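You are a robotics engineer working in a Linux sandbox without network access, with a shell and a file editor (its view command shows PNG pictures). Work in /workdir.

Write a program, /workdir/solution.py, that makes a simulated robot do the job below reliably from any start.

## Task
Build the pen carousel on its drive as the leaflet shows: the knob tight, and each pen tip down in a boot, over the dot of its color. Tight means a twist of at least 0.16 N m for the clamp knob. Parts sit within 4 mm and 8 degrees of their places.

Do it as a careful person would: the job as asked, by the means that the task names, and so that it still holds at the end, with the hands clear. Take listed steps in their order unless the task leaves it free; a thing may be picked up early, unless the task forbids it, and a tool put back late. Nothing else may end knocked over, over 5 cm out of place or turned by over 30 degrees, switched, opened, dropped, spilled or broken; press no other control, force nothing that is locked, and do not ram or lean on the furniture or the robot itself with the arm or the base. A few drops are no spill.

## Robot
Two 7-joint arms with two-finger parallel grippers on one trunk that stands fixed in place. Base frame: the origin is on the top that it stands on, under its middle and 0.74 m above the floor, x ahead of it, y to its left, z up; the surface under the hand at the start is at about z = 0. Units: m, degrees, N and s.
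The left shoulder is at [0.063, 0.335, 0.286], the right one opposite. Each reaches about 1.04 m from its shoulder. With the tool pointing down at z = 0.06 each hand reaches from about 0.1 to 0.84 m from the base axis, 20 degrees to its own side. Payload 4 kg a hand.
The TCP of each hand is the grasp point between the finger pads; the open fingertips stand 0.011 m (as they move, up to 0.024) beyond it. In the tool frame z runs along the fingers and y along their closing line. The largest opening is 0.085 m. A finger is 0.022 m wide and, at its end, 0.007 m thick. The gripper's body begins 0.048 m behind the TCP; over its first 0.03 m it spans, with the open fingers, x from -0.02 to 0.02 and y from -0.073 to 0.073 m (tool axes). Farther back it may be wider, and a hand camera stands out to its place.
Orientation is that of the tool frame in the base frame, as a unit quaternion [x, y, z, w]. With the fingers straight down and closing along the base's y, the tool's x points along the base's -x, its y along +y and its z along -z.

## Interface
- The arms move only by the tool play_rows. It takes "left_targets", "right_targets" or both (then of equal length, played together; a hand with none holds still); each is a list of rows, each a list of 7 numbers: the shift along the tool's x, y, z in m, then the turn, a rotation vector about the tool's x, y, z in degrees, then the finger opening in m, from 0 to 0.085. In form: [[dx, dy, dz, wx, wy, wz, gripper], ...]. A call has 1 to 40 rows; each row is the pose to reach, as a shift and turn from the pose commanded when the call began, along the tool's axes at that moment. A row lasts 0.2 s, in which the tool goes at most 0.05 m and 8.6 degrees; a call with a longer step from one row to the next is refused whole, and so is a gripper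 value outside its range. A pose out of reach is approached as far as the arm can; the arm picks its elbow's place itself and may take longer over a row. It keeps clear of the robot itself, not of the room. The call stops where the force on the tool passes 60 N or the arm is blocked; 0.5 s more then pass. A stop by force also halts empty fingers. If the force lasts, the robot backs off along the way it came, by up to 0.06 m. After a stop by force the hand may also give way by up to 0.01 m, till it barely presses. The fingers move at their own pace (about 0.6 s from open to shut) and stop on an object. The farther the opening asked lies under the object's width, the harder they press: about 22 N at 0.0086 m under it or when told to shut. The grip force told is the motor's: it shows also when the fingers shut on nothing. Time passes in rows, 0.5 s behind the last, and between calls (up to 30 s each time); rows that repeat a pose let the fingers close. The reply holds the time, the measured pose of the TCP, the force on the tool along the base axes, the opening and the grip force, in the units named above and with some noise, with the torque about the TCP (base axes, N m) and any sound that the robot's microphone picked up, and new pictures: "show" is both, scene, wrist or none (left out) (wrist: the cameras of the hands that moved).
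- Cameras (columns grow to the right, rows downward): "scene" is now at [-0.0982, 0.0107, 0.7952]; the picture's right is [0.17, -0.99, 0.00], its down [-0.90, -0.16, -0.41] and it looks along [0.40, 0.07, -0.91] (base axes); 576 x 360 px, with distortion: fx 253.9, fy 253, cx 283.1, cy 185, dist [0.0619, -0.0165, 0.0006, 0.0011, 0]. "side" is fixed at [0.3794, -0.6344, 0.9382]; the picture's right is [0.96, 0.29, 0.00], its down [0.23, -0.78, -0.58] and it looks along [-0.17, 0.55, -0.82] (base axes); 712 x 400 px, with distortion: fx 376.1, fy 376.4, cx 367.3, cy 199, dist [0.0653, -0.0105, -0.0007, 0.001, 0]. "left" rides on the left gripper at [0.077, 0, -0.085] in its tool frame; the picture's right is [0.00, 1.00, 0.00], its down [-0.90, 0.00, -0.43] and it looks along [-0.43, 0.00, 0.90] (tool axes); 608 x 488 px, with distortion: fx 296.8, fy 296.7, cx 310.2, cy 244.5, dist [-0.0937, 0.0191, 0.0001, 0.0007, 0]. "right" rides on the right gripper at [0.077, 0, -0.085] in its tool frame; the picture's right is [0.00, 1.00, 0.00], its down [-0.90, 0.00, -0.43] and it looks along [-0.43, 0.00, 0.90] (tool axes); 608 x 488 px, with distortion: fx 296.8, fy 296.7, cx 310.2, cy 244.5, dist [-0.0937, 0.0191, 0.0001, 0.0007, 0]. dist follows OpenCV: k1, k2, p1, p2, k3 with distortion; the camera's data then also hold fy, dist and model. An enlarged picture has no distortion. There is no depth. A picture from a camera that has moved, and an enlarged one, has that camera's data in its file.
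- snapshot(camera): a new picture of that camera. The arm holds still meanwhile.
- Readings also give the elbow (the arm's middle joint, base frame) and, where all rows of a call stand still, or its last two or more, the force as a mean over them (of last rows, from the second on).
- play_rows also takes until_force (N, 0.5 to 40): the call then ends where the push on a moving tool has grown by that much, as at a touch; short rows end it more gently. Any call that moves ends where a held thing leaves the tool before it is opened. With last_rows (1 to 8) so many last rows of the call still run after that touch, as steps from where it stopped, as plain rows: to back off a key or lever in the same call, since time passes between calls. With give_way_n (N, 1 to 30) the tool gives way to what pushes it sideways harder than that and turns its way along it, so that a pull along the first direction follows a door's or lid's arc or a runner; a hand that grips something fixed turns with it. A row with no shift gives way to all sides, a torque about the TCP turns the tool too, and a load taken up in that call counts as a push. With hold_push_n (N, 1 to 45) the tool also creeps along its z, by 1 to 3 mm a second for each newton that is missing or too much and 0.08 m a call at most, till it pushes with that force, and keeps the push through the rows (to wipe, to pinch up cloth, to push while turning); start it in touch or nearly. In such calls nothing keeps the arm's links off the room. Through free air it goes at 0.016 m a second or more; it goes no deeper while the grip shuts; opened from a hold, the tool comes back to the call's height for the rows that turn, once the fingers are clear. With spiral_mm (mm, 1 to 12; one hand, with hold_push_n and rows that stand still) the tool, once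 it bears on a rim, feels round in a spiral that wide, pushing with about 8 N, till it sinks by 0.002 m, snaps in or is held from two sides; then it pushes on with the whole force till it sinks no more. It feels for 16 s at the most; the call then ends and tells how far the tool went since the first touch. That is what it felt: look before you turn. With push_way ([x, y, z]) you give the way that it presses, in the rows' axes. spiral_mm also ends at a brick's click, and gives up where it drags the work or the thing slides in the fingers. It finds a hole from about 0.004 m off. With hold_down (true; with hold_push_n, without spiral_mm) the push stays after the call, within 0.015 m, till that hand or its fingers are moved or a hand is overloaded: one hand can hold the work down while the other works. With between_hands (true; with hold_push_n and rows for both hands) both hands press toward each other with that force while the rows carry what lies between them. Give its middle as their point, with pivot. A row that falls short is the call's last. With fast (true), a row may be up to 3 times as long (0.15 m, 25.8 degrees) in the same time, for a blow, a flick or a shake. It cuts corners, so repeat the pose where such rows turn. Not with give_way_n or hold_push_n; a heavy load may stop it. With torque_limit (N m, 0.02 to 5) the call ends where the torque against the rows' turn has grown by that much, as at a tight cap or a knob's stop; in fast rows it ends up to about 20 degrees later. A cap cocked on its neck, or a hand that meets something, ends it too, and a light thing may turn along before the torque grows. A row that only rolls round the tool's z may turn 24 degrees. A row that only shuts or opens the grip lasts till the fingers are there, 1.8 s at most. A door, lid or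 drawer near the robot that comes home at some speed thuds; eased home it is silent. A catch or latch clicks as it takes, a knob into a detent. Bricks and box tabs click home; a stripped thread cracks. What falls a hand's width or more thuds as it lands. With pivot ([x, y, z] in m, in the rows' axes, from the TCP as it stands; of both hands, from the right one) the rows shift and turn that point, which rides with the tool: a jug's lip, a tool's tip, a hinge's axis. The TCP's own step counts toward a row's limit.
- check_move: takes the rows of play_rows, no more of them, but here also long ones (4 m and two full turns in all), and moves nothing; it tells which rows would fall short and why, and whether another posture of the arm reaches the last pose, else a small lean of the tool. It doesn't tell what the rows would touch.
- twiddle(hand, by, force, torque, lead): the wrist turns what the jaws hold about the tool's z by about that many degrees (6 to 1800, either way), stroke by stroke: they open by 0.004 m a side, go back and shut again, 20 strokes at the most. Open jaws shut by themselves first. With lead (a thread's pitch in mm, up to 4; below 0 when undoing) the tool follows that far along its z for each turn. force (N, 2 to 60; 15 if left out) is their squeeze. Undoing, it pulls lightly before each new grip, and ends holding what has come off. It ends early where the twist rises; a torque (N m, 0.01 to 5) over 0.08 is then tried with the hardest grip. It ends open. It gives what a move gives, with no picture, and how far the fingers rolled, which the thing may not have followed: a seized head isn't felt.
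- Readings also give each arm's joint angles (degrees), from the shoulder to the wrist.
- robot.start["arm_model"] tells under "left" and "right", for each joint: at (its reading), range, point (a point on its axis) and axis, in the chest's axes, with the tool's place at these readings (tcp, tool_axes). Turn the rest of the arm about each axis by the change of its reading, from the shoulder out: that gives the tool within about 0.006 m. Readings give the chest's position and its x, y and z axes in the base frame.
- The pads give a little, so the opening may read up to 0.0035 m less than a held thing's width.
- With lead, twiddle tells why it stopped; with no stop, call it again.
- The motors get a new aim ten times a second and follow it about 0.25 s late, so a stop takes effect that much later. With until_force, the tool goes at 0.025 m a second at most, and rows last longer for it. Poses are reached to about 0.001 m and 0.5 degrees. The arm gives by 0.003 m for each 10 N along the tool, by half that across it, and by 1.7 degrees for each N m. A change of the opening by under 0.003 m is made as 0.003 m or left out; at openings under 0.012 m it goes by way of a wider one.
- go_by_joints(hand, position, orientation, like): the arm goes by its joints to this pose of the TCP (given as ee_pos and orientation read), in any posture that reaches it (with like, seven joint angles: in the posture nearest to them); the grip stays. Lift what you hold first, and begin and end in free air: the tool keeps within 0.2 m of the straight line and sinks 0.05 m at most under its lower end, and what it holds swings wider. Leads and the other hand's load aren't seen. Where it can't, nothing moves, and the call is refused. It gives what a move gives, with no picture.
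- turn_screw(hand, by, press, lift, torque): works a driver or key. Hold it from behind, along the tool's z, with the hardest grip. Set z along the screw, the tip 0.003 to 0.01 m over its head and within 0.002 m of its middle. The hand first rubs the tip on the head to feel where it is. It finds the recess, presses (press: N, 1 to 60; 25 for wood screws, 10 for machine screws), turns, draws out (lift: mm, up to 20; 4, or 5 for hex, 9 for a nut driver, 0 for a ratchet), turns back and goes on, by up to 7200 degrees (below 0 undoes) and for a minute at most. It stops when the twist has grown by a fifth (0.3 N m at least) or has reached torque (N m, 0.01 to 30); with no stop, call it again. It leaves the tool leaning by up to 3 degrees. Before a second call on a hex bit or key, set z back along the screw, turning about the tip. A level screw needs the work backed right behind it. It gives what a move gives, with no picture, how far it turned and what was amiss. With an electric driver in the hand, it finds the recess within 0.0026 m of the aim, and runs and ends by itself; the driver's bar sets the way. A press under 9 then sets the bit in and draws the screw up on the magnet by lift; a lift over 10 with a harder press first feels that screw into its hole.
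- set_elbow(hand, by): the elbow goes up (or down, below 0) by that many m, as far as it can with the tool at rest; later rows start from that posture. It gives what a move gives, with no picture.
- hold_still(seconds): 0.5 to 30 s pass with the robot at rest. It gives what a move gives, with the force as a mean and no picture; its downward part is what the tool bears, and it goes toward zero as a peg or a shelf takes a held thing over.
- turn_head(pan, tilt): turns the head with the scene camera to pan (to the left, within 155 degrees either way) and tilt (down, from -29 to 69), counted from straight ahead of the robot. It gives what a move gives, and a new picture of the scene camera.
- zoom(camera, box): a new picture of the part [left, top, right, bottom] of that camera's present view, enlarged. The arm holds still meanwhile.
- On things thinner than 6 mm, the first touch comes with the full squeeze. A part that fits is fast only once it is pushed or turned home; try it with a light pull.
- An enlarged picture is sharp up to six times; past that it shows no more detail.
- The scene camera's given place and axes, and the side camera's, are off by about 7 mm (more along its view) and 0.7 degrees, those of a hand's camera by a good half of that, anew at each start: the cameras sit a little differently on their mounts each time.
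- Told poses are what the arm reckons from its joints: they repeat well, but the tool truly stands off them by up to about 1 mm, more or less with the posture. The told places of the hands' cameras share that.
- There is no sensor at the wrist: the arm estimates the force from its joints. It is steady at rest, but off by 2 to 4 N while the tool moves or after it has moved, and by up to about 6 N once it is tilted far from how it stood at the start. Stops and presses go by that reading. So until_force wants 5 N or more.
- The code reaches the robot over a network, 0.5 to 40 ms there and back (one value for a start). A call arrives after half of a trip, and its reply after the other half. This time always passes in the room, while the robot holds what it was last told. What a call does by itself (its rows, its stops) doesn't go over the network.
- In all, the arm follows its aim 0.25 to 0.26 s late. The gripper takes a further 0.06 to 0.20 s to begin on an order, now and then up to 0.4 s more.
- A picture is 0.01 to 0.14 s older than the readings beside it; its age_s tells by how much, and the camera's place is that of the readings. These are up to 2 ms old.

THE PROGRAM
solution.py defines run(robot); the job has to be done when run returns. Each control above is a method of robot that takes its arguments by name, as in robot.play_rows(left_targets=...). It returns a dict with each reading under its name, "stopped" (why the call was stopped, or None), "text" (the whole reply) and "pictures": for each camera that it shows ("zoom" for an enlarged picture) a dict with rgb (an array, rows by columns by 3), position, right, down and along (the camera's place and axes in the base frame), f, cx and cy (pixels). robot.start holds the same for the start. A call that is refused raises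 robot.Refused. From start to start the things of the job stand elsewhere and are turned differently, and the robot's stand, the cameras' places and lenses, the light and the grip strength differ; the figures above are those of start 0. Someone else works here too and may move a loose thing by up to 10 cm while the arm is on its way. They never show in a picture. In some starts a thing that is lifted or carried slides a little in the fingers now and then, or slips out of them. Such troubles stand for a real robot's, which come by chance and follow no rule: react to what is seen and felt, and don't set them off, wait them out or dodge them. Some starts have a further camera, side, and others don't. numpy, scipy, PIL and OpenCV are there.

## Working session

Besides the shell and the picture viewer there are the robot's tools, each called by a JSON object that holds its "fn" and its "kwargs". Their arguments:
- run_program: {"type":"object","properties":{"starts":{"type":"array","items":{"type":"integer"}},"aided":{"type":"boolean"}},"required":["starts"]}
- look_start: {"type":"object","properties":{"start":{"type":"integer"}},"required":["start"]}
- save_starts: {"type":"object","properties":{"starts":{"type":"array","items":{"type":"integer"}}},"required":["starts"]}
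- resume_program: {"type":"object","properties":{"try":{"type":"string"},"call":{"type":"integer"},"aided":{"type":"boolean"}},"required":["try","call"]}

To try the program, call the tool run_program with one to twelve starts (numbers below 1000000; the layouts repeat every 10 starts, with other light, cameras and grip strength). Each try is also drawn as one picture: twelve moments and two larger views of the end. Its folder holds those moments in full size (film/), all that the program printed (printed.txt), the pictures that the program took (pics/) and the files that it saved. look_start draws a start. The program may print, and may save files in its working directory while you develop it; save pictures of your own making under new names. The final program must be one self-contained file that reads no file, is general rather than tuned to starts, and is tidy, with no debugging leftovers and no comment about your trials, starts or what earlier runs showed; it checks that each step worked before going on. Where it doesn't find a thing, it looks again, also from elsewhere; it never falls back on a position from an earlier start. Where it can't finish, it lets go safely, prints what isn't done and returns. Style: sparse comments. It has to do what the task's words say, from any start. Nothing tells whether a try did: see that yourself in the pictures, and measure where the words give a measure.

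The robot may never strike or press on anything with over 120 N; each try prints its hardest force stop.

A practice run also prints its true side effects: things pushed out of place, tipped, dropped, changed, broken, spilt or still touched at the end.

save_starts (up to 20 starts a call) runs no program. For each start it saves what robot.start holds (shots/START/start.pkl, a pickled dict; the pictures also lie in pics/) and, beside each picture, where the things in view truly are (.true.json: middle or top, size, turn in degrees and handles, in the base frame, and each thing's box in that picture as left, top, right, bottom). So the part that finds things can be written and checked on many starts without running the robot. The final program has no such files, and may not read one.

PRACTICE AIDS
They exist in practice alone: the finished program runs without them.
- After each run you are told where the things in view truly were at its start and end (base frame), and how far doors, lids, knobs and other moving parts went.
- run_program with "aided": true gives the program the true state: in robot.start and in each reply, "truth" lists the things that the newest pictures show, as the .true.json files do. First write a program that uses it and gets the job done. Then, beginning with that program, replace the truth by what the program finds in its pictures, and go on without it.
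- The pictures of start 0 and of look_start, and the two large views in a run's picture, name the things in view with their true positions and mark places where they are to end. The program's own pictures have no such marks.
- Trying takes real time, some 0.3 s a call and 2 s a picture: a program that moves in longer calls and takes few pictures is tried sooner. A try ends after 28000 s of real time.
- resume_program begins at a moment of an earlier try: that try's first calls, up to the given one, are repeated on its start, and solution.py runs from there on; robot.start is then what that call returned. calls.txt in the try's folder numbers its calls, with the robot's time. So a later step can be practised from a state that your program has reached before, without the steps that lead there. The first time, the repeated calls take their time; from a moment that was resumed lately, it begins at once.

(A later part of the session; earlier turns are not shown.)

```bash
cd /workdir && cat src/e_arm.py
```

```text
class Trouble(Exception):
    """A step that didn't work and has to be tried anew."""


class Arm:
    def __init__(self, robot, name, room):
        self.robot, self.name, self.room = robot, name, room
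        self.kinematics = Kinematics(robot.start["arm_model"][name], np.array(robot.start["chest position"]))
        self.shoulder = self.kinematics.shoulder
        self.side = np.sign(self.shoulder[1])
        self.other = self.load = self.palette = None
        self.mount, self.offset, self.failed = np.zeros(6), np.zeros(3), []
        self.read(robot.start)
        self.aim, self.at_rest = (self.p, self.axes), self.bulk()
        self.opening = min(self.width, 0.085)

    def read(self, reply):
        self.p = reply[self.name + "_ee_pos"] - self.offset
        self.axes = Rotation.from_quat(reply[self.name + "_orientation"]).as_matrix()
        self.q = np.array(reply[self.name + "_joint angles"], float)
        self.width, self.squeeze = reply[self.name + "_width"], reply[self.name + "_finger_force"]
        self.force = np.array(reply[self.name + "_ft_force"], float)
        self.stopped = reply.get("stopped")
        if self.stopped:
            self.aim = self.p, self.axes
        return reply

    def link_balls(self, q):
        """The forearm's balls, then the upper arm's."""
        elbow, wrist, _, _ = self.kinematics.forward(q)
        points = [wrist + t * (elbow - wrist) for t in (0, 0.25, 0.5, 0.75, 1)]
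        points += [elbow + t * (self.shoulder - elbow) for t in (0.25, 0.5, 0.75)]
        radii = np.broadcast_to([0.065, 0.055, 0.055, 0.055, 0.07, 0.06, 0.06, 0.06], wrist.shape[:-1] + (8,))
        return np.concatenate([np.stack(points, -2), radii[..., None]], -1)

    def bulk(self):
        hand = np.vstack([hand_balls(0.085)[-13:], [0, 0, 0, 0.06]])
        return np.vstack([self.link_balls(self.q), posed(hand, self.p, self.axes)])

    def arm_gaps(self, q):
        """Distance of the links and the gripper's body from the room and from the other arm at rest."""
        rest = self.other.at_rest
        _, _, p, axes = self.kinematics.forward(q)
        links = self.link_balls(q)
        balls = np.concatenate([links, posed(np.vstack([hand_balls(0.04)[-7:], [0, 0, -0.03, 0.07]]), p, axes)], -2)
        between = np.linalg.norm(balls[..., None, :3] - rest[:, :3], axis=-1) - balls[..., 3:] - rest[:, 3]
        return np.concatenate([self.room.gaps(links[..., :6, :]), between.min(-1) - 0.01, links[..., :1, 2] - 0.09], -1)

    def posture(self, p, axes):
        """For each path (poses along the last axis) the best joint angles, and a merit that is below 0 if none will do."""
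        swivels = np.array([0.0, -20, 20, -40, 40, -60, 60]).reshape((-1,) + (1,) * (p.ndim - 1))
        q, room = self.kinematics.inverse(p + 0 * swivels[..., None], axes, swivels)
        ease = ((room - [8, 6, 8, 1, 8, 5, 10]) / [20, 15, 20, 6, 20, 10, 25]).min(-1)
        ease = np.minimum(ease, np.minimum(np.abs(q[..., 5]) - 4, q[..., 3] - 25) / 12)
        merit = np.where(np.abs(np.diff(q, axis=-2, prepend=q[..., :1, :])).max(-1) < 40, np.minimum(ease, 1), -1).min(-1)
        able = merit > 0
        merit[able] = np.minimum(merit[able], self.arm_gaps(q[able]).min((-1, -2)) / 0.03)
        merit = np.where(merit > 0, merit * (1 - np.abs(swivels[..., 0]) / 200), -1)
        best = merit.argmax(0)[None]
        return np.take_along_axis(q, best[..., None, None], 0)[0], merit.max(0)

    def all_gaps(self, q):
        _, _, p, axes = self.kinematics.forward(q)
        balls = hand_balls(max(self.width, self.opening))
        balls = posed(balls if self.load is None else np.vstack([balls, self.load.balls()]), p, axes)
        return np.hstack([np.minimum(self.room.gaps(balls), balls[..., 2] - balls[..., 3]), self.arm_gaps(q)])

    def passable(self, start, end):
        """Whether turning all joints evenly from start to end is free, and tame enough for go_by_joints."""
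        q = np.linspace(start, end, int(np.abs(end - start).max() / 3) + 8)
        p = self.kinematics.forward(q)[2]
        way = p[-1] - p[0]
        along = np.clip((p - p[0]) @ way / (way @ way + 1e-9), 0, 1)
        astray = np.linalg.norm(p - p[0] - along[:, None] * way, axis=1).max()
        if astray > 0.17 or p[:, 2].min() < min(p[0, 2], p[-1, 2]) - 0.035:
            return False
        gaps = self.all_gaps(q)
        at_ends = np.minimum(gaps[0], gaps[-1])
        return bool((gaps >= np.minimum(at_ends - 0.3 * np.abs(at_ends) - 0.001, 0.02)).all())

    def waypoints(self, goal):
        """Postures over both ends, between them, and in the open in front of the shoulder."""
        _, _, ends, frames = self.kinematics.forward(np.array([self.q, goal]))
        turn = Rotation.from_matrix(frames[0].T @ frames[1]).as_rotvec()
        poses = [(ends[0] + t * (ends[1] - ends[0]) + rise * UP, frames[0] @ Rotation.from_rotvec(t * turn).as_matrix())
                 for t in (0, 0.25, 0.5, 0.75, 1) for rise in (0.06, 0.15)]
        poses += [(at_height(self.shoulder, 0.3) + 0.33 * heading(way), tool_axes(way + spin))
                  for way in self.side * np.array([-60, -30, 0]) for spin in range(-150, 151, 50)]
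        q, merit = self.posture(*(np.array(column)[:, None] for column in zip(*poses)))
        return q[merit > 0, 0]

    def detours(self, goal):
        """Postures strewn round the direct way."""
        chance = np.random.default_rng(0)
        q = self.q + np.clip(chance.uniform(-0.2, 1.2, (400, 1)), 0, 1) * (goal - self.q) + chance.normal(0, 15, (400, 7))
        low, high = self.kinematics.range.T
        return q[((q > low + 5) & (q < high - 5)).all(1) & (self.kinematics.forward(q)[3][:, 2, 2] < -0.3)]

    def travel(self, p, axes, goal):
        """Goes by the joints to a pose with the posture goal, over waypoints where needed."""
        for sources in ([self.waypoints], [self.waypoints, self.detours]):
            stops = np.vstack([source(goal) for source in sources])
            stops = stops[self.all_gaps(stops).min(1) > 0.012][:100] if len(stops) else stops
            if self.follow_route(np.vstack([self.q, goal, stops]), (p, axes)):
                return
        raise Trouble("the %s arm has no free way" % self.name)

    def follow_route(self, nodes, end):
        """Takes the shortest free route from the first posture to the second; False if there is none."""
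        cost = np.abs(nodes[:, None] - nodes).max(-1) + 25
        here, checked = 0, set()
        while here != 1:
            route = [here]
            following = dijkstra(cost, indices=1, directed=False, return_predecessors=True)[1]
            while route[-1] != 1:
                route.append(following[route[-1]])
                if route[-1] < 0:
                    return False
            legs = [leg for leg in zip(route, route[1:]) if leg not in checked]
            barred = next((leg for leg in legs if not self.passable(*nodes[list(leg)])), None)
            checked.update(legs[:legs.index(barred)] if barred else legs)
            if not barred:
                pose = end if route[1] == 1 else self.kinematics.forward(nodes[route[1]])[2:]
                if self.swing(*pose, nodes[route[1]]):
                    here = route[1]
                    continue
                barred = here, route[1]
            cost[barred] = cost[barred[::-1]] = 0
        return True

    def swing(self, p, axes, like):
        self.aim, before = (p, axes), self.aim
        try:
            self.read(self.robot.go_by_joints(hand=self.name, position=(p + self.offset).tolist(), like=like.tolist(),
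                                              orientation=Rotation.from_matrix(axes).as_quat().tolist()))
        except self.robot.Refused:
            self.aim = before
            return False
        if self.stopped:
            raise Trouble(self.stopped)
        return True

    def go_to(self, poses):
        """Travels to the handiest of these poses; False if none can be reached."""
        p, axes = np.array([p for p, _ in poses]), np.array([axes for _, axes in poses])
        q, merit = self.posture(p[:, None], axes[:, None])
        free = (merit > 0) & (self.room.gaps(posed(hand_balls(self.opening), p, axes)).min(-1) > 0.01)
        best = np.argmax(np.where(free, merit - np.abs(q[:, 0] - self.q).max(-1) / 300, -9))
        if free[best]:
            self.travel(p[best], axes[best], q[best, 0])
        return bool(free[best])

    def move(self, p, axes=None, step=0.045, opening=None, **options):
        """A straight move; returns why it stopped, or None."""
        start, frame = self.aim
        axes = frame if axes is None else axes
        self.opening = self.opening if opening is None else opening
        whole = np.r_[frame.T @ (p - start), Rotation.from_matrix(frame.T @ axes).as_rotvec(degrees=True)]
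        count = math.ceil(max(np.linalg.norm(whole[:3]) / step, np.linalg.norm(whole[3:]) / 8, 1))
        rows = [[*(whole * k).tolist(), float(self.opening)] for k in np.linspace(0, 1, min(count, 40) + 1)[1:]]
        self.aim = np.array(p), axes
        self.read(self.robot.play_rows(**{self.name + "_targets": rows}, **options))
        return self.stopped

    def lower(self, p):
        """Feels its way down to p; gives how far above it the tool ended."""
        self.move(p, step=0.005, until_force=10)
        return self.p[2] - p[2]

    def check_load(self):
        if self.stopped or self.squeeze < 2:
            raise Trouble(self.stopped or "the %s slipped out" % self.load.kind)

    def grip(self, opening):
        return self.move(self.aim[0], opening=opening)

    def zoom(self, box):
        picture = self.robot.zoom(camera=self.name, box=[int(round(v)) for v in box])["pictures"]["zoom"]
        view = View(picture, self.offset, self.mount, posed(hand_balls(self.width), self.p, self.axes))
        if self.palette:
            self.palette.read(view)
        return view

    def look(self, target, radius):
        """An enlarged picture of a ball of that radius."""
        lens = self.robot.start["pictures"][self.name]
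        size = np.array(lens["rgb"].shape[1::-1])
        sight = LENS_AXES @ (self.axes.T @ (target - self.p) - LENS) - self.mount[:3]
        ahead = max(sight[2], 0.03)
        middle = np.array([lens["cx"], lens["cy"]]) + lens["f"] * sight[:2] / ahead
        half = size / size[1] * np.clip(lens["f"] * radius / ahead, size[1] / 12, size[1] / 2)
        middle = np.clip(middle, half, size - half)
        return self.zoom([*(middle - half), *(middle + half)])
```

```bash
cd /workdir && cat src/f_survey.py
```

```text
RACK_TOP, RACK_HALF = 0.034, (0.0897, 0.0422)


def find_rack(views):
    """The wooden rack as a block, or None."""
    points = GRID + RACK_TOP * UP
    shown = sum(view.at(np.ones_like(view.wood), points) for view in views)
    wood = (sum(view.at(view.wood, points) for view in views) / np.maximum(shown, 1)).astype(np.float32)
    offsets, best = patch(0, 0.12, CELL), (0.5, None)
    for yaw in range(0, 180, 5):
        beyond = outside(block((0, 0), 0, 0, RACK_HALF, yaw), offsets)
        inner, outer = beyond <= 0, (beyond > 0.004) & (beyond < 0.02)
        score = cv2.filter2D(wood, -1, (inner / inner.sum() - 2 * outer / outer.sum()).astype(np.float32))
        if score.max() > best[0]:
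            best = score.max(), (points[np.unravel_index(score.argmax(), score.shape)], rot("z", yaw))
    if best[1] is None:
        return None
    centre, frame = best[1]
    corners = np.array([[1, 1, 0], [-1, 1, 0], [-1, -1, 0], [1, -1, 0], [1, 1, 0]]) * [*RACK_HALF, 0] @ frame.T + centre
    border = np.vstack([np.linspace(a, b, 42)[1:-1] for a, b in zip(corners, corners[1:])])
    ways = np.repeat(unit(np.diff(corners, axis=0)), 40, 0)
    view = min(views, key=lambda v: np.abs(v.pixel(border) - np.array(v.rgb.shape[1::-1]) / 2).max() + 1000 * apart(v.place, centre))
    p, axes, _ = fit_edges(view, view.unhidden([]), lambda p, axes: (p + border @ axes.T, ways @ axes.T), np.eye(3)[:2], [UP],
                           centre, (0.006, 0.004, 0.002))
    return block(p + axes @ centre, RACK_TOP, 0, RACK_HALF, bearing((axes @ frame)[:, 0]))


def tabs(centre, way, reach):
    """The low tabs, with their screws, that hold a fixture down."""
    places = [at_height(centre, 0) + side * reach * heading(way) for side in (-1, 1)]
    return [b for p in places for b in (block(p, 0.003, 0, (0.011, 0.011), way), block(p, 0.006, 0.0045))]


class Lookout:
    """Keeps the room's account up to date from the hands' cameras."""

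    def __init__(self, robot):
        self.robot, self.room = robot, Room()
        self.arms = left, right = [Arm(robot, name, self.room) for name in ("left", "right")]
        left.other, right.other = right, left
        mast_and_back = block((-0.3, 0), 0.9, 0.05, (0.3, 0))
        self.room.posts = [block(arm.shoulder, 0.33, 0.048) for arm in self.arms] + [mast_and_back]
        self.drive = self.flats = None

    def park(self, arm):
        place = np.array([0.36, 0.33 if arm.side > 0 else -0.45, 0.4])
        if np.linalg.norm(arm.p - place) > 0.01:
            if not arm.go_to([(place, tool_axes(0))]):
                raise Trouble("the %s arm can't get out of the way" % arm.name)
            arm.at_rest = arm.bulk()

    def sweep(self, arm, shift=0.0):
        """Pictures of the arm's half of the table."""
        self.park(arm.other)
        views = []
        for turn, y in enumerate((0.32, 0.08) if arm.side > 0 else (-0.42, -0.15)):
            for x, tilt in ((0.43, 0), (0.29, 0), (0.17, 10))[::1 - 2 * turn]:
                if arm.go_to([(np.array([x + shift, y - shift * arm.side, 0.34]), tool_axes(0, tilt))]):
                    views.append(arm.zoom([124, 0, 484, 290]))
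        return views

    def survey(self):
        views = []
        for arm in self.arms[::-1]:
            for shift in (0, 0.04, -0.04):
                own = self.sweep(arm, shift)
                if self.learn_drive(arm, own):
                    break
            else:
                raise Trouble("the drive's dots don't show")
            views += own
        self.map_room(views)

    def learn_drive(self, arm, views):
        """Looks at the drive from three sides; False if it doesn't show well."""
        score, rough = max((spot_drive(view) for view in views), key=lambda spot: spot[0], default=(0, None))
        rough = rough if self.drive is None else self.drive
        if score < 0.35 and self.drive is None:
            return False
        self.room.to_unknown = np.maximum(self.room.to_unknown, 0.21 - np.linalg.norm(GRID[..., :2] - rough[:2], axis=-1))
        self.room.fixtures = [block(rough, 0.105, 0.02)]
        close = []
        for spin, z in ((-100, 0.16), (0, 0.19), (100, 0.17)):
            frames = [tool_axes(bearing(rough[:3] - arm.shoulder) + (spin + more) * arm.side) for more in (-10, 10)]
            if arm.go_to([(at_height(rough, z) - 0.03 * axes[:, 0], axes) for axes in frames]):
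                close.append(arm.look(rough[:3], 0.1))
        return self.adjust(arm, views, close, rough)

    def adjust(self, arm, views, close, rough):
        """Sets the arm's camera mount and colours, and its offset from the arm that saw the drive first."""
        drive, mount, dots, error = calibrate(views + close, rough)
        print("cal", arm.name, drive, mount, len(dots), round(error, 2))  # DEV
        if len(dots) < 18 or error > 0.6 or len({dot[0] for dot in dots}) < 8:
            return False
        self.drive = drive if self.drive is None else self.drive
        arm.mount, arm.offset, arm.palette = mount, drive[:3] - self.drive[:3], Palette(views, dots)
        arm.p = arm.p - arm.offset
        for view in views:
            view.place = view.place - arm.offset
            arm.palette.read(view)
        return True

    def map_room(self, views):
        """Enters the fixtures, the free ground and the parts."""
        room, drive = self.room, self.drive
        round_plate = at_height(drive, 0) + 0.09 * heading(drive[3] + 45 * np.arange(8) + np.array([[-4], [0], [4]]))
        bare = np.max([view.at(view.mat, round_plate) for view in views], 0).sum(0)
        self.flats = drive[3] + 45 * np.argmax(bare[:4] + bare[4:])
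        room.fixtures = [block(drive, DRIVE_TOP, 0.005, (0.0735, 0.0735), self.flats),
                         block(drive, 0.09, 0, (0.006, 0.006), self.flats), block(drive, 0.102, 0.003)]
        room.fixtures += tabs(drive, self.flats + 90, 0.0895)
        rack = find_rack(views)
        if rack:
            room.fixtures += [rack] + tabs(rack, rack[2], 0.1005)
        found = pick_out([part for view in views for part in self.candidates(view)])
        free = sum(view.at(view.mat, GRID) > 0.6 for view in views) > 0
        for prism in room.fixtures + [b for part in found if part.score > 0.72 for b in part.blocks()]:
            free |= outside(prism, GRID) < 0.02
        free = ndimage.binary_opening(free, iterations=2)
        room.wall = max(0.5, float(np.median(np.where(free, GRID[..., 1], 0).max(1)[100:150])) - 0.02)
        free |= GRID[..., 0] < 0.12
        labels, _ = ndimage.label(~free)
        free |= np.bincount(labels.ravel())[labels] * CELL ** 2 < 0.003
        room.to_unknown, room.unknown_top = ndimage.distance_transform_edt(free) * CELL, 0.3
        self.take_stock(found)

    def clear_of_things(self, view):
        """Where the picture can show a part that lies on the mat."""
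        solids = [np.vstack([rim(b, z) for z in (0, 0.1, 0.2, 0.3)]) for b in self.room.posts]
        solids += [rim(b, b[6]) for b in self.room.fixtures]
        return view.unhidden(solids + [s for part in self.room.parts if part.fitted for s in part.solids()])

    def candidates(self, view):
        seen = self.clear_of_things(view)
        found = detect(view, seen, self.room.posts + [b for b in self.room.fixtures if b[6] > 0.02])
        parts = [refine(view, seen, part) for part in found if part.score > 0.62]
        for part in parts:
            part.score = (part.score + part.support) / 2 + 0.01 * math.log(view.focal / view.depth(part.p) / 1000)
            if part.kind == "pen":
                part.unlike = unlike_dots(view, seen, part)
        return parts

    def take_stock(self, found):
        """Keeps the likeliest of these loose parts, as many as the kit has, and gives each pen its dot."""
        fitted = [part for part in self.room.parts if part.fitted]
        found = sorted((part for part in found if part.score > 0.55 and self.room.free_radius(part.middle) > 0.008),
                       key=lambda part: -part.score)
        loose = []
        for kind in [kind for kind in SHAPES if kind != "pen"]:
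            lacking = (8 if kind == "boot" else 1) - sum(part.kind == kind for part in fitted)
            loose += [part for part in found if part.kind == kind][:lacking]
        pens = [part for part in found if part.kind == "pen"]
        dots = [k for k in range(8) if not any(part.kind == "pen" and part.dot == k for part in fitted)]
        cost = np.reshape([np.minimum(pen.unlike[dots], 1.5) - 3 * pen.score for pen in pens], (len(pens), len(dots)))
        for i, k in zip(*linear_sum_assignment(cost)):
            if pens[i].unlike[dots[k]] < 1.2:
                pens[i].dot = dots[k]
                loose.append(pens[i])
        self.room.parts = fitted + loose

    def update(self, views):
        """Drops the loose parts that these views show to be gone, and adds those that they show."""
        known = [part for part in self.room.parts if not part.fitted]
        for view in views:
            bare = view.mat * self.clear_of_things(view)
            known = [part for part in known if view.at(bare, part.core()[None]).mean() < 0.5]
        new = [part for view in views for part in self.candidates(view)]
        known = [part for part in known if not any(part.overlaps(other) and other.score > 0.7 for other in new)]
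        self.take_stock(pick_out(known + new))

    def track(self, view, part):
        """Corrects a loose part's place from a close view; False if it isn't there."""
        seen = self.clear_of_things(view)
        found = refine(view, seen, part)
        there = found.support > 0.5 and apart(found.middle, part.middle) < 0.006
        print("   track", part.kind, (found.middle - part.middle) * 1000, round(found.support, 2))  # DEV
        if there:
            part.p, part.axes = found.p, found.axes
        return there
```

```bash
cd /workdir && cat src/g_plan.py src/h_job.py
```

```text
Seat = namedtuple("Seat", "kind dot")
Plan = namedtuple("Plan", "cost arm part p axes q width opening")
# A part's width where it is held, the fingertips' and the seat's height under it, and its free fall into the seat.
Fit = namedtuple("Fit", "width hold seat fall")
FITS = {"wheel": Fit(0.028, 0.011, 0.029, 0.0), "boot": Fit(0.016, 0.0095, 0.0335, 0.003),
        "sleeve": Fit(0.025, 0.006, 0.053, 0.001), "guide": Fit(0.028, 0.009, 0.07, 0.0),
        "knob": Fit(0.0292, 0.013, 0.09, 0.0085), "pen": Fit(0.012, 0.044, 0.042, 0.003)}
# Lean toward the cap, the fingertips' distance from the nib, width and drawback for a lying pen.
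PEN_HOLDS = [(57, 0.0405, 0.012, 0), (45, 0.0435, 0.012, 0.1), (35, 0.047, 0.012, 0.4), (20, 0.048, 0.012, 0.2),
             (0, 0.0485, 0.012, 0.2), (0, 0.021, 0.012, 0.1), (-20, 0.0215, 0.012, 0.1), (-40, 0.024, 0.012, 0.2),
             (-57, 0.028, 0.012, 0.3), (0, 0.0345, 0.0164, 0), (25, 0.0345, 0.0164, 0.1), (-25, 0.0345, 0.0164, 0.1)]
BACK_OFF, CARRY, HOVER = 0.085, 0.07, 0.125


def tip_height(tilt):
    """The middle of the fingertips over the mat, with their lower corner just clear of it."""
    return 0.0015 + 0.011 * math.sin(math.radians(abs(tilt)))


def holds(part):
    """Ways to take a resting part: the middle of the fingertips, tool axes, width and drawback."""
    fit, way = FITS[part.kind], bearing(part.axes[:, 2])
    if abs(part.axes[2, 2]) > 0.9:
        for tilt in (0, -15, 15, -30, 30) if part.upright else (-45, 45):
            tip = part.along(fit.hold) if part.upright else part.middle
            tip = at_height(tip, max(tip[2], part.middle[2] - part.height / 2 + tip_height(tilt)))
            for azimuth in bearing(part.axes[:, 0]) + np.arange(0, 360, 15):
                yield tip, tool_axes(azimuth, tilt), fit.width, abs(tilt) / 25
        return
    radius = part.shape[:, 3].max()
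    options = PEN_HOLDS if part.kind == "pen" else [(lean, fit.hold + 0.002, fit.width, abs(lean - 45) / 50)
                                                    for lean in (45, 35, 55, 0)]
    ground = part.along(part.height * 0.627)[2] - radius
    for lean, distance, width, drawback in options:
        tip = at_height(part.along(distance), ground + max(tip_height(lean), radius - 0.007))
        yield tip, tool_axes(way + 180, -lean), width, drawback
        yield tip, tool_axes(way, lean), width, drawback + 0.2
    for azimuth in way + np.array([-90, 90]) if part.kind == "pen" else []:
        for aside, tilt in ((0, 0), (-0.006, 0), (0.006, 0)):
            tip = at_height(part.middle, ground + tip_height(tilt)) + aside * heading(azimuth)
            yield tip, tool_axes(azimuth, tilt), part.height, 1.0


class Planner(Lookout):
    """Chooses arms, grips and postures."""

    def seated(self, seat, spin=0.0, rise=0.0):
        centre = self.drive[:3] if seat.dot is None else self.drive[:3] + 0.042 * heading(self.drive[3] + 45 * seat.dot)
        return Part(seat.kind, at_height(centre, FITS[seat.kind].seat + rise), rot("z", self.flats + spin))

    def rate(self, arm, p, axes, opening, rise, skip=None):
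        """The cost of working at each of these poses, and the postures backed off from it, at it and risen."""
        back = p - BACK_OFF * axes[..., 2]
        path = np.stack([back, p, p + rise * UP, (back + p + 0.035 * UP) / 2], 1)
        balls = posed(hand_balls(opening), path[:, [0, 1, 3]], axes[:, None])
        gap = self.room.gaps(balls, skip).min((1, 2))
        lowest = (balls[:, 1, :, 2] - balls[:, 1, :, 3] * np.where(balls[:, 1, :, 3] > 0.01, 1.2, 0.7)).min(1)
        cost, q = np.full(len(p), np.inf), np.zeros((len(p), 3, 7))
        free = np.flatnonzero((gap > 0.001) & (lowest > 0))
        if len(free):
            q[free], merit = arm.posture(path[free, :3], axes[free, None])
            cramped = 2.5 * np.maximum(1 - gap[free] / 0.008, 0) ** 2 + 0.3 * np.maximum(1 - gap[free] / 0.02, 0)
            across = 4 * np.maximum(-arm.side * p[free, 1] - 0.12, 0)
            shunned = sum(np.abs(q[free, 1] - failed).max(1) < 25 for failed in arm.failed)
            cost[free] = np.where(merit > 0, cramped + across + shunned + 1.5 * (1 - merit) ** 2, np.inf)
        return cost, q

    def grips(self, part, arms):
        """Plans to take a part, the cheapest first."""
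        options, plans = list(holds(part)), []
        for width in {option[2] for option in options}:
            tips, axes, _, drawback = map(np.array, zip(*(option for option in options if option[2] == width)))
            p = tips - fingertip(width) * axes[..., 2]
            for arm in arms:
                for room, risk in ((0.012, 0), (0.007, 0.25), (0.004, 0.7)):
                    cost, q = self.rate(arm, p, axes, width + room, CARRY, part)
                    cost += drawback + risk + np.abs(q[:, 0] - arm.q).max(1) / 200 + 0.2 * (arm.p[2] > 0.39)
                    plans += [Plan(cost[i], arm, part, p[i], axes[i], q[i], width, width + room)
                              for i in np.flatnonzero(np.isfinite(cost))]
        return sorted(plans, key=lambda plan: plan.cost)

    def placing(self, arm, load, seat, width, q_now, skip=None):
        """The cheapest plan to seat a part that lies like load in the tool frame, or None."""
        spins = np.arange(0, 360, 90 if len(load.shape) > 8 else 15)
        targets = [self.seated(seat, spin, FITS[seat.kind].fall) for spin in spins]
        axes = np.array([target.axes @ load.axes.T for target in targets])
        if axes[0, 2, 2] > -0.5 or abs(axes[0, 2, 1]) > 0.3:
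            return None
        p = targets[0].p - axes @ load.p
        cost, q = self.rate(arm, p, axes, width + 0.005, HOVER - targets[0].p[2], skip)
        cost += np.abs(q[:, 2] - q_now).max(1) / 200
        i = cost.argmin()
        return Plan(cost[i], arm, targets[i], p[i], axes[i], q[i], width, width + 0.005) if np.isfinite(cost[i]) else None

    def plan_grip(self, part, seat, arms, detour=3.0):
        """The best grip, counting the way into the seat or else a detour by the mat; None if there is none."""
        best = None
        for plan in self.grips(part, arms):
            if best and plan.cost > best.cost - 0.2:
                break
            load = part.moved(-plan.axes.T @ plan.p, plan.axes.T)
            onward = seat and self.placing(plan.arm, load, seat, plan.width, plan.q[2], part)
            cost = plan.cost + (onward.cost if onward else detour * bool(seat))
            if not best or cost < best.cost:
                best = plan._replace(cost=cost)
        return best

    def laying(self, arm, load, seat, width):
        """A plan to put the load on a free spot of the mat, so that it can be taken well from there."""
        tilts = np.arange(-58, 59)
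        rise = (tool_axes(0, tilts) @ load.axes[:, 2])[:, 2]
        stands = load.kind != "pen" and rise.max() > 0.99
        tilt = tilts[rise.argmax() if stands else (np.abs(rise) + np.abs(tilts) / 1000).argmin()]
        frames = tool_axes(np.arange(0, 360, 30), tilt)
        tips = np.array([[x, y, fingertip(width)] for x in (-0.011, 0.011) for y in (-width / 2, width / 2)])
        height = 0.0015 - (np.vstack(load.solids() + [tips]) @ frames[0, 2]).min()
        spots = patch(np.array([0.33, 0, 0.02]), 0.48, 0.03).reshape(-1, 3)
        spots = spots[np.abs(spots[:, 0] - 0.33) < 0.2]
        room = self.room.gaps(np.column_stack([spots, np.zeros(len(spots)) + 0.05])) + 0.05
        effort = np.linalg.norm(spots - arm.p, axis=1) / 2 + np.abs(np.linalg.norm(spots - arm.shoulder, axis=1) - 0.48) - 6 * room
        plans = []
        for spot in spots[np.argsort(effort)[:6]]:
            p = (spot - frames @ load.middle) * [1, 1, 0] + height * UP
            cost, q = self.rate(arm, p, frames, width + 0.008, CARRY)
            cost += np.abs(q[:, 2] - arm.q).max(1) / 200
            plans += [Plan(cost[i], arm, load.moved(p[i], frames[i]), p[i], frames[i], q[i], width, width + 0.008)
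                      for i in np.flatnonzero(np.isfinite(cost))]
        best = None
        for plan in sorted(plans, key=lambda plan: plan.cost)[:40 if seat and not stands else 1]:
            again = seat and not stands and self.plan_grip(plan.part, seat, self.arms)
            cost = plan.cost + (again.cost if again else 5)
            best = plan._replace(cost=cost) if not best or cost < best.cost else best
            if cost < 3:
                break
        return best


# The pens of the leaflet's last two steps, as their dots' colours relative to the mat.
PEN_STEPS = [{"orange": (2.9, 0.93, 0.14), "purple": (0.8, 0.21, 1.66), "blue": (0.11, 0.5, 2.0), "green": (0.17, 1.16, 0.4)},
             {"yellow": (3.3, 2.6, 0.48), "brown": (0.74, 0.3, 0.14), "red": (2.1, 0.24, 0.22), "black": (0.17, 0.2, 0.24)}]


class Builder(Planner):
    def __init__(self, robot):
        super().__init__(robot)
        self.setbacks = 0
        self.busy = self.arms[0]

    def steps(self):
        names = [name for step in PEN_STEPS for name in step]
        colours = [colour for step in PEN_STEPS for colour in step.values()]
        dots = linear_sum_assignment([mismatch(colour, self.arms[0].palette.dots) for colour in colours])[1]
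        pens = [Seat("pen", int(dot)) for dot in dots]
        self.names = {seat: name + " pen" for seat, name in zip(pens, names)}
        return ([[Seat("wheel", None)], [Seat("boot", k) for k in range(8)]]
                + [[Seat(kind, None)] for kind in ("sleeve", "guide", "knob")] + [pens[:4], pens[4:]])

    def use(self, arm):
        self.park(arm.other)
        self.busy = arm

    def matching(self, seat):
        return [part for part in self.room.parts
                if not part.fitted and part.kind == seat.kind and (part.kind != "pen" or part.dot == seat.dot)]

    def choose(self, seats):
        """A plan to take the handiest part for one of these seats, or a part that is in its way."""
        pairs = [(part, seat) for seat in (seats[:1] if seats[0].kind == "boot" else seats) for part in self.matching(seat)]
        if not pairs:
            self.search()
            raise Trouble("the %s isn't in sight" % self.names.get(seats[0], seats[0].kind))
        pairs.sort(key=lambda pair: -pair[0].p[1] * self.busy.side)
        plans = []
        for part, seat in pairs:
            plan = self.plan_grip(part, seat, self.arms)
            plans += [(plan, seat)] if plan else []
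            if plan and plan.cost < 2.5:
                break
        if plans:
            return min(plans, key=lambda pair: pair[0].cost)
        stuck = pairs[0][0]
        others = [part for part in self.room.parts if not part.fitted and 0 < apart(part.middle, stuck.middle) < 0.09]
        for part in sorted(others, key=lambda part: apart(part.middle, stuck.middle)):
            plan = self.plan_grip(part, None, self.arms)
            if plan:
                return plan, None
        raise Trouble("the fingers have no room at the " + stuck.kind)

    def search(self):
        shift = (0.0, 0.04, -0.04)[self.setbacks % 3]
        for arm in (self.busy, self.busy.other):
            self.busy = arm
            self.update(self.sweep(arm, shift))

    def approach(self, plan, seat):
        """Goes near the part and looks at it; gives the plan for the part as it lies now."""
        for _ in range(4):
            arm, part = plan.arm, plan.part
            self.use(arm)
            arm.travel(plan.p - BACK_OFF * plan.axes[:, 2], plan.axes, plan.q[0])
            view = arm.look(part.middle, 0.07 if len(part.shape) > 8 else 0.05)
            if not self.track(view, part):
                self.room.parts.remove(part)
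                raise Trouble("the %s isn't where it was" % part.kind)
            for other in self.room.parts:
                if other is not part and not other.fitted and apart(other.middle, part.middle) < 0.04:
                    self.track(view, other)
            plan = self.plan_grip(part, seat, [arm]) or self.plan_grip(part, seat, [arm.other])
            if not plan:
                break
            if plan.arm is arm and np.abs(plan.q[0] - arm.q).max() < 12:
                return plan
        raise Trouble("there is no good grip on the " + plan.part.kind)

    def take(self, plan):
        arm, part = plan.arm, plan.part
        print("take", part.kind, part.dot, arm.name, "cost %.1f" % plan.cost, part.middle, plan.width, plan.opening, round(math.degrees(math.asin(plan.axes[2, 0]))))  # DEV
        arm.move(plan.p + 0.035 * UP, plan.axes, opening=plan.opening)
        if arm.stopped or arm.lower(plan.p) > 0.002:
            raise Trouble("the fingers met something at the " + part.kind)
        arm.grip(plan.width - (0.0035 if part.kind == "boot" else 0.008))
        if arm.squeeze < 2 or not -0.0045 < arm.width - plan.width < 0.006:
            raise Trouble("the fingers didn't get the " + part.kind)
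        self.room.parts.remove(part)
        arm.load = part.moved(-arm.axes.T @ arm.p, arm.axes.T)
        if abs(arm.load.axes[1, 2]) < 0.5:
            arm.load.p[1] -= arm.load.along(FITS[part.kind].hold)[1]
        arm.move(plan.p + 0.02 * UP, step=0.01)
        arm.check_load()
        arm.move(plan.p + CARRY * UP, step=0.025)
        arm.check_load()

    def look_at_load(self, arm):
        """Corrects how the load sits in the fingers."""
        part = arm.load.moved(arm.p, arm.axes)
        large = len(part.shape) > 8
        view = arm.look(part.middle, 0.06 if large else 0.035)
        seen = view.unhidden([])
        found = fit_part(view, seen, part, arm.axes.T[[0, 2]], [arm.axes[:, 1]] + [part.axes[:, 2]] * large, part.middle)
        load = found.moved(-arm.axes.T @ arm.p, arm.axes.T)
        print("   load", (load.middle - arm.load.middle) * 1000, Rotation.from_matrix(load.axes @ arm.load.axes.T).as_rotvec(degrees=True), round(found.support, 2))  # DEV
        if found.support > 0.4:
            arm.load = load

    def deliver(self, arm, seat, width):
        """Puts the load into its seat; False if it can't go in as it is held."""
        plan = self.placing(arm, arm.load, seat, width, arm.q)
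        for attempt in range(5):
            if not plan:
                return False
            above = plan.p + (HOVER - plan.part.p[2]) * UP
            if attempt == 0 or np.abs(plan.q[2] - arm.q).max() > 12:
                arm.travel(above, plan.axes, plan.q[2])
            self.look_at_load(arm)
            plan = self.placing(arm, arm.load, seat, width, arm.q)
            if not plan or np.abs(plan.q[2] - arm.q).max() > 12:
                continue
            above = plan.p + (HOVER - plan.part.p[2]) * UP
            arm.move(above, plan.axes)
            short = arm.lower(plan.p)
            print("   seat", seat, "short %.1f" % (short * 1000), "cost %.1f" % plan.cost)  # DEV
            if short < (0.003 if seat.kind == "knob" else 0.002):
                self.release(plan)
                plan.part.p[2] = FITS[seat.kind].seat + (seat.kind == "knob") * 0.008
                plan.part.fitted, plan.part.dot = True, seat.dot
                self.inspect(arm, plan.part)
                return True
            arm.move(above, step=0.02)
            arm.check_load()
        return False

    def release(self, plan):
        arm = plan.arm
        arm.grip(plan.opening)
        arm.load = None
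        self.room.parts.append(plan.part)
        arm.move(arm.aim[0] + 0.035 * UP, step=0.015)
        arm.move(plan.p - BACK_OFF * plan.axes[:, 2])

    def inspect(self, arm, part):
        view = arm.look(part.middle, 0.07 if len(part.shape) > 8 else 0.035)
        found = refine(view, view.unhidden([]), part)
        print("   inspect", (found.middle - part.middle) * 1000, round(found.support, 2))  # DEV

    def set_down(self, arm, seat, width):
        plan = self.laying(arm, arm.load, seat, width)
        if not plan:
            raise Trouble("there is no free spot for the " + arm.load.kind)
        print("lay", plan.part.middle, "cost %.1f" % plan.cost)  # DEV
        arm.travel(plan.p + CARRY * UP, plan.axes, plan.q[2])
        arm.lower(plan.p)
        self.release(plan)
        self.room.parts.remove(plan.part)
        self.update([arm.look(plan.part.middle, 0.09)])

    def tighten(self):
        """Screws the knob down, with the arm whose elbow has room to swing."""
        arm, knob = self.arms[1], next(part for part in self.room.parts if part.kind == "knob")
        self.use(arm)
        p = knob.along(0.011 + fingertip(0.03))
        arm.grip(0.042)
        way = bearing(p - arm.shoulder)
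        if not arm.go_to([(p + 0.04 * UP, tool_axes(way + spin)) for spin in (30, 60)]):
            raise Trouble("the knob is out of reach")
        if arm.lower(p) > 0.002:
            raise Trouble("the fingers met something at the knob")
        for _ in range(6):
            reply = arm.read(self.robot.twiddle(hand=arm.name, by=900, force=15, torque=0.3, lead=1))
            arm.aim = arm.p, arm.axes
            if arm.stopped:
                break
        arm.move(arm.p + 0.05 * UP, opening=0.042)
        knob.p[2] = FITS["knob"].seat
        self.inspect(arm, knob)

    def recover(self):
        """Frees the hand after a setback and looks round it."""
        arm = self.busy
        place = arm.p + 0.02 * arm.axes[:, 2]
        if arm.load is not None and arm.squeeze > 2:
            arm.move(at_height(arm.p, max(arm.p[2], 0.17)))
            self.set_down(arm, None, arm.width)
            return
        arm.load = None
        arm.grip(arm.width + 0.006)
        arm.move(at_height(arm.p, max(arm.p[2], 0.15)))
        way = bearing(place - arm.shoulder)
        if arm.go_to([(at_height(place, 0.26), tool_axes(way + spin)) for spin in range(-135, 136, 45)]):
            self.update([arm.zoom([124, 0, 484, 290])])

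    def fill(self, seats):
        while seats:
            plan = None
            try:
                plan, seat = self.choose(seats)
                plan = self.approach(plan, seat)
                self.take(plan)
                if seat and self.deliver(plan.arm, seat, plan.width):
                    seats.remove(seat)
                else:
                    self.set_down(plan.arm, seat, plan.width)
            except Trouble as trouble:
                if plan:
                    plan.arm.failed.append(plan.q[1])
                print("TROUBLE", trouble)  # DEV
                self.setbacks += 1
                if self.setbacks > 8:
                    raise
                self.recover()

    def build(self):
        for arm in self.arms:
            self.park(arm)
        self.survey()
        for seats in self.steps():
            kind = seats[0].kind
            self.fill(seats)
            if kind == "knob":
                self.tighten()
        self.park(self.busy)
```

View /workdir/start0/pics/000_scene.png

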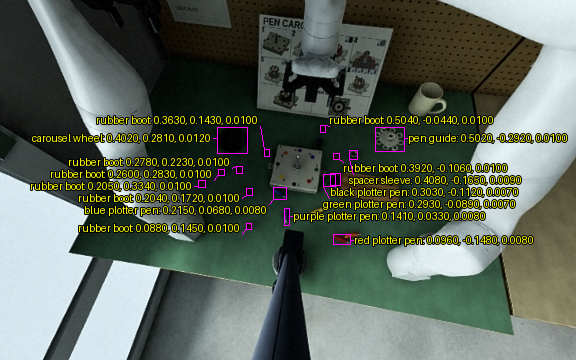

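```bash
cd /workdir && cat lg.py y5.py x9.py x10.py sim.py tr.sh; ls runs runs/014* v | head -150; cat runs/014_start43/printed.txt | head -60
```

```text
import pickle,glob,time,sys
from mont import mont
exec(''.join(open(f).read() for f in sorted(glob.glob('/workdir/src/*.py'))))
np.set_printoptions(precision=4,suppress=True,linewidth=200)
def load(run):
    L=pickle.load(open(f'/workdir/runs/{run}/log.pkl','rb'))
    for l in L: l['pic']['rgb']=cv2.imdecode(l['pic']['rgb'],1)
    return L
def view(l,mount=np.zeros(6),offset=np.zeros(3)):
    r=l['read']; ax=Rotation.from_quat(r['orientation']).as_matrix()
    return View(l['pic'],offset,mount,posed(hand_balls(min(r['width'],.085)),np.array(r['ee_pos'])-offset,ax))
def bgr(x,g=1.0): 
    x=x['pic']['rgb'] if isinstance(x,dict) else x.rgb if hasattr(x,'rgb') else x
    return np.ascontiguousarray((255*(np.clip(x,0,255)/255.)**g).astype(np.uint8)[:,:,::-1])
import re
def cals(run):
    out={}; first=None
    for l in open(f'/workdir/runs/{run}/trace.txt'):
        if l.startswith('## cal '):
            a=[np.array(x.split(),float) for x in re.findall(r'\[([^\]]*)\]',l)]
            first=a[0] if first is None else first
            out[l.split()[2]]=(a[1],a[0][:3]-first[:3])
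    return out,first
def tagged(run,tag):
    T=open(f'/workdir/runs/{run}/trace.txt').read().split('\n'); out=[]; last=None; take=None
    for l in T:
        if re.match(r'\d+ zoom',l): last=int(l.split('#')[-1])
        if l.startswith('## take'): take=l.split()
        if l.startswith('##') and l[2:].split()[0]==tag: out.append((last,take,l))
    return out
def pose(l,offset=0):
    r=l['read']; return np.array(r['ee_pos'])-offset,Rotation.from_quat(r['orientation']).as_matrix()
def draw(im,v,part,col=(0,255,255)):
    for u in v.pixel(edges(v,part)[0]): cv2.circle(im,tuple(np.round(u).astype(int).tolist()),1,col,-1)
    return im
from lg import *
exec(open('y2.py').read().split("for run")[0].split('\n',1)[1])
for run in ('014_start43','014_start46','014_start48'):
    L=load(run); C,_=cals(run)
    for i,tk,_ in tagged(run,'load'):
        kind=tk[2]; l=L[i]; v=view(l,*C[l['hand']]); p,ax=pose(l,C[l['hand']][1])
        if kind not in sys.argv[1:] or int(tk[-1]) in (20,-35): continue
        part=nominal(kind,int(tk[-1])).moved(p,ax); seen=v.unhidden([])
        if kind=='boot': part.shape=part.shape*[1,1,1,.88,1,.88]
        old=Part.moved
        def moved(s,*a): x=old(s,*a); x.shape=s.shape; return x
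        Part.moved=moved
        sight=unit(part.middle-v.place); up=np.cross(ax[:,1],sight)
        f=fit_part(v,seen,part,[ax[:,1],up],[sight] if kind=='pen' else [],part.middle)
        g=fit_part(v,seen,f,[ax[:,1],up],[ax[:,1]]+[sight]*(kind=='pen'),part.middle,reaches=(.002,.001,.0007,.0005))
        h=fit_part(v,seen,g,[ax[:,1],up,sight],[ax[:,1]]+[sight]*(kind=='pen'),part.middle,reaches=(.001,.0007,.0005,.0005))
        Part.moved=old
        th=[x for x in l['truth'] or [] if kind in x['name'].split()[-1] and np.linalg.norm(np.array(x['centre'])-p)<.07]
        o=lambda f:'%s %.0f s%.2f'%((ax.T@(f.middle-part.middle)*1000).round(1),np.degrees(np.arccos(f.axes[2,2]))*np.sign(f.axes[:,2]@(ax[:,0]*[1,1,0])),f.support)
        print(i,tk[-1],[((ax.T@(np.array(x['centre'])-part.middle)*1000).round(1).tolist(),x['tilt']) for x in th],o(f),'|',o(g),'|',o(h))
# offline planner check over saved rooms
from lg import *
from sim import Fake
def setup(k,cls):
    job=cls(Fake(k)); 
    for arm in job.arms: job.park(arm)
    d=pickle.load(open(f'v/room{k}.pkl','rb')); r=job.room
    r.fixtures,r.wall,r.to_unknown,r.unknown_top=d['fixtures'],d['wall'],d['to_unknown'],.3; job.drive,job.flats=d['drive'],d['flats']
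    r.parts=[]
    if r.fixtures[1][6]>.1: r.fixtures[1:2]=[block(job.drive, 0.09, 0, (0.006, 0.006), job.flats), block(job.drive, 0.102, 0.003)]
    for kind,p,axes,dot in d['parts']:
        x=Part(kind,p,axes); x.dot=dot; r.parts.append(x)
    return job
def tilt(a): return np.degrees(np.arctan2(a[2,0],-a[2,2]))
SEATS=[Seat('wheel',None)]+[Seat('boot',k) for k in range(8)]+[Seat(n,None) for n in('sleeve','guide','knob')]+[Seat('pen',k) for k in(1,0,7,6,3,2,5,4)]
if __name__=='__main__':
  for k in map(int,sys.argv[1:]):
    job=setup(k,Planner); print('layout',k)
    for seat in SEATS:
        t=time.time()
        part=next(p for p in job.room.parts if p.kind==seat.kind and not p.fitted and (p.kind!='pen' or p.dot==seat.dot))
        plan=job.plan_grip(part,seat,job.arms); s='NONE'
        if plan:
            load=part.moved(-plan.axes.T@plan.p,plan.axes.T); on=job.placing(plan.arm,load,seat,plan.width,plan.q[2],part)
            s='%s c%.1f t%.0f w%.0f o%.0f'%(plan.arm.name[0],plan.cost,tilt(plan.axes),plan.width*1e3,plan.opening*1e3)
            if on: s+=' -> c%.1f az%.0f t%.0f'%(on.cost,wrap(bearing(on.axes[:,0])-45*(seat.dot or 0)),tilt(on.axes))
            else:
                job.room.parts.remove(part); plan.arm.p,plan.arm.q,keep=plan.p+CARRY*UP,plan.q[2],(plan.arm.p,plan.arm.q)
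                lay=job.laying(plan.arm,load,seat,plan.width); plan.arm.p,plan.arm.q=keep; job.room.parts.append(part)
                s+=' RELAY '+('c%.1f %s'%(lay.cost,lay.part.middle.round(2)) if lay else 'NONE')
        if seat.kind!='boot' or not plan or plan.cost>2 or seat.dot==0: print('  ',seat.kind,seat.dot,part.middle[:2].round(2),s,'%.1fs'%(time.time()-t))
        job.room.parts.remove(part); x=job.seated(seat); x.fitted=True; x.dot=seat.dot; job.room.parts.append(x)
# whole job on the kinematic stand-in
from x9 import *
import types
class Dry(Builder):
    def survey(s): pass
    def track(s,view,part): return True
    def look_at_load(s,arm): pass
    def inspect(s,arm,part): return True
    def update(s,views): pass
    def search(s): pass
    def set_down(s,arm,*a):
        keep=[]; rel=s.release
        s.release=lambda plan:(rel(plan),keep.append(plan.part))
        super().set_down(arm,*a); del s.release
        s.room.parts+=[p for p in keep if p not in s.room.parts]
Arm.look=Arm.zoom=lambda *a:None
for k in map(int,sys.argv[1:]):
    job=setup(k,Dry); job.robot.arms={a.name:a for a in job.arms}; t=time.time()
    job.arms[0].palette=types.SimpleNamespace(dots=pickle.load(open(f'v/room{k}.pkl','rb'))['dots'])
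    try: job.build()
    except Trouble as e: print('FAILED',e)
    print('layout',k,'calls',job.robot.n,'clock',round(job.robot.o['clock']),'cpu',round(time.time()-t))
# kinematic stand-in for the robot, to test planning offline
import pickle, numpy as np
from scipy.spatial.transform import Rotation
class Fake:
    class Refused(Exception): pass
    def __init__(s,k):
        s.start=pickle.load(open(f'/workdir/shots/{k}/start.pkl','rb')); s.o=dict(s.start); s.n=0; s.arms={}
    def go_by_joints(s,hand,position,orientation,like):
        o=s.o=dict(s.o); o['clock']+=np.abs(np.array(like)-o[hand+'_joint angles']).max()/20+.5
        o[hand+'_ee_pos']=position; o[hand+'_orientation']=orientation; o[hand+'_joint angles']=like; s.n+=1; o['stopped']=None
        return o
    def play_rows(s,left_targets=None,right_targets=None,**kw):
        hand='left' if left_targets else 'right'; rows=np.array(left_targets or right_targets); o=s.o=dict(s.o); s.n+=1
        d=np.diff(np.vstack([np.zeros(7),rows]),axis=0); assert np.linalg.norm(d[:,:3],axis=1).max()<=.05 and np.linalg.norm(d[:,3:6],axis=1).max()<=8.6 and len(rows)<=40 and 0<=rows[-1,6]<=.085
        R=Rotation.from_quat(o[hand+'_orientation']); p=np.array(o[hand+'_ee_pos'])+R.apply(rows[-1,:3]); R=R*Rotation.from_rotvec(rows[-1,3:6],degrees=True)
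        q,room=s.arms[hand].kinematics.inverse(p+np.zeros((37,1)),R.as_matrix(),np.linspace(-90,90,37)); i=np.abs(q-o[hand+'_joint angles']).max(1).argmin()
        if room[i].min()<0: print('   !! joint limit',q[i].round())
        w=rows[-1,6]; 
        if abs(w-o[hand+'_width'])>1e-6 and not (o[hand+'_finger_force']>2 and w<o[hand+'_width']):
            shut=w<o[hand+'_width']-.005 and np.abs(rows[-1,:3]).max()<1e-6
            o[hand+'_finger_force']=20 if shut else 0; o[hand+'_width']=w+(.003 if shut and w>.012 and w<.013 else .007 if shut else 0)
        o[hand+'_ee_pos']=p.tolist(); o[hand+'_orientation']=R.as_quat().tolist(); o[hand+'_joint angles']=q[i].tolist(); o['clock']+=.2*len(rows)+.5; o['stopped']=None
        return o
    def twiddle(s,**kw):
        o=s.o=dict(s.o); o['stopped']='the twist at the wrist rose'; o['text']='fingers rolled: 2.0'; return o
#!/bin/bash
# tr.sh RUN from to : trace lines of these calls
awk -v a=$2 -v b=$3 '/^[0-9]+ /{n=$1} n>=a && n<=b' runs/$1/trace.txt | sed -e 's/; the commanded pose is now the measured one//' -e "s/{'until_force': 10}/UF/" -e 's/  */ /g' | cut -c1-${4:-230}
runs:
002_start1
003_start3
004_start3
005_start3
006_start3
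007_start3
008_start3
009_start3
010_start3
011_start20
011_start21
011_start22
011_start23
011_start24
011_start25
011_start26
011_start27
011_start28
011_start29
012_start30
012_start31
012_start32
012_start35
012_start36
012_start37
012_start39
013_start43
013_start46
013_start48
014_start43
014_start46
014_start48

runs/014_start43:
calls.txt
film
film.png
log.pkl
pics
printed.txt
solution.py
trace.txt

runs/014_start46:
calls.txt
film
film.png
log.pkl
pics
printed.txt
solution.py
trace.txt

runs/014_start48:
calls.txt
film
film.png
log.pkl
pics
printed.txt
solution.py
trace.txt

v:
a.png
b.png
room0.pkl
room1.pkl
room2.pkl
room5.pkl
room6.pkl
room7.pkl
room9.pkl
281 TROUBLE there is no free spot for the pen
282 END Trouble('there is no free spot for the pen') [('run', 1441), ('build', 1391), ('fill', 1383), ('recover', 1356), ('set_down', 1322)]
```

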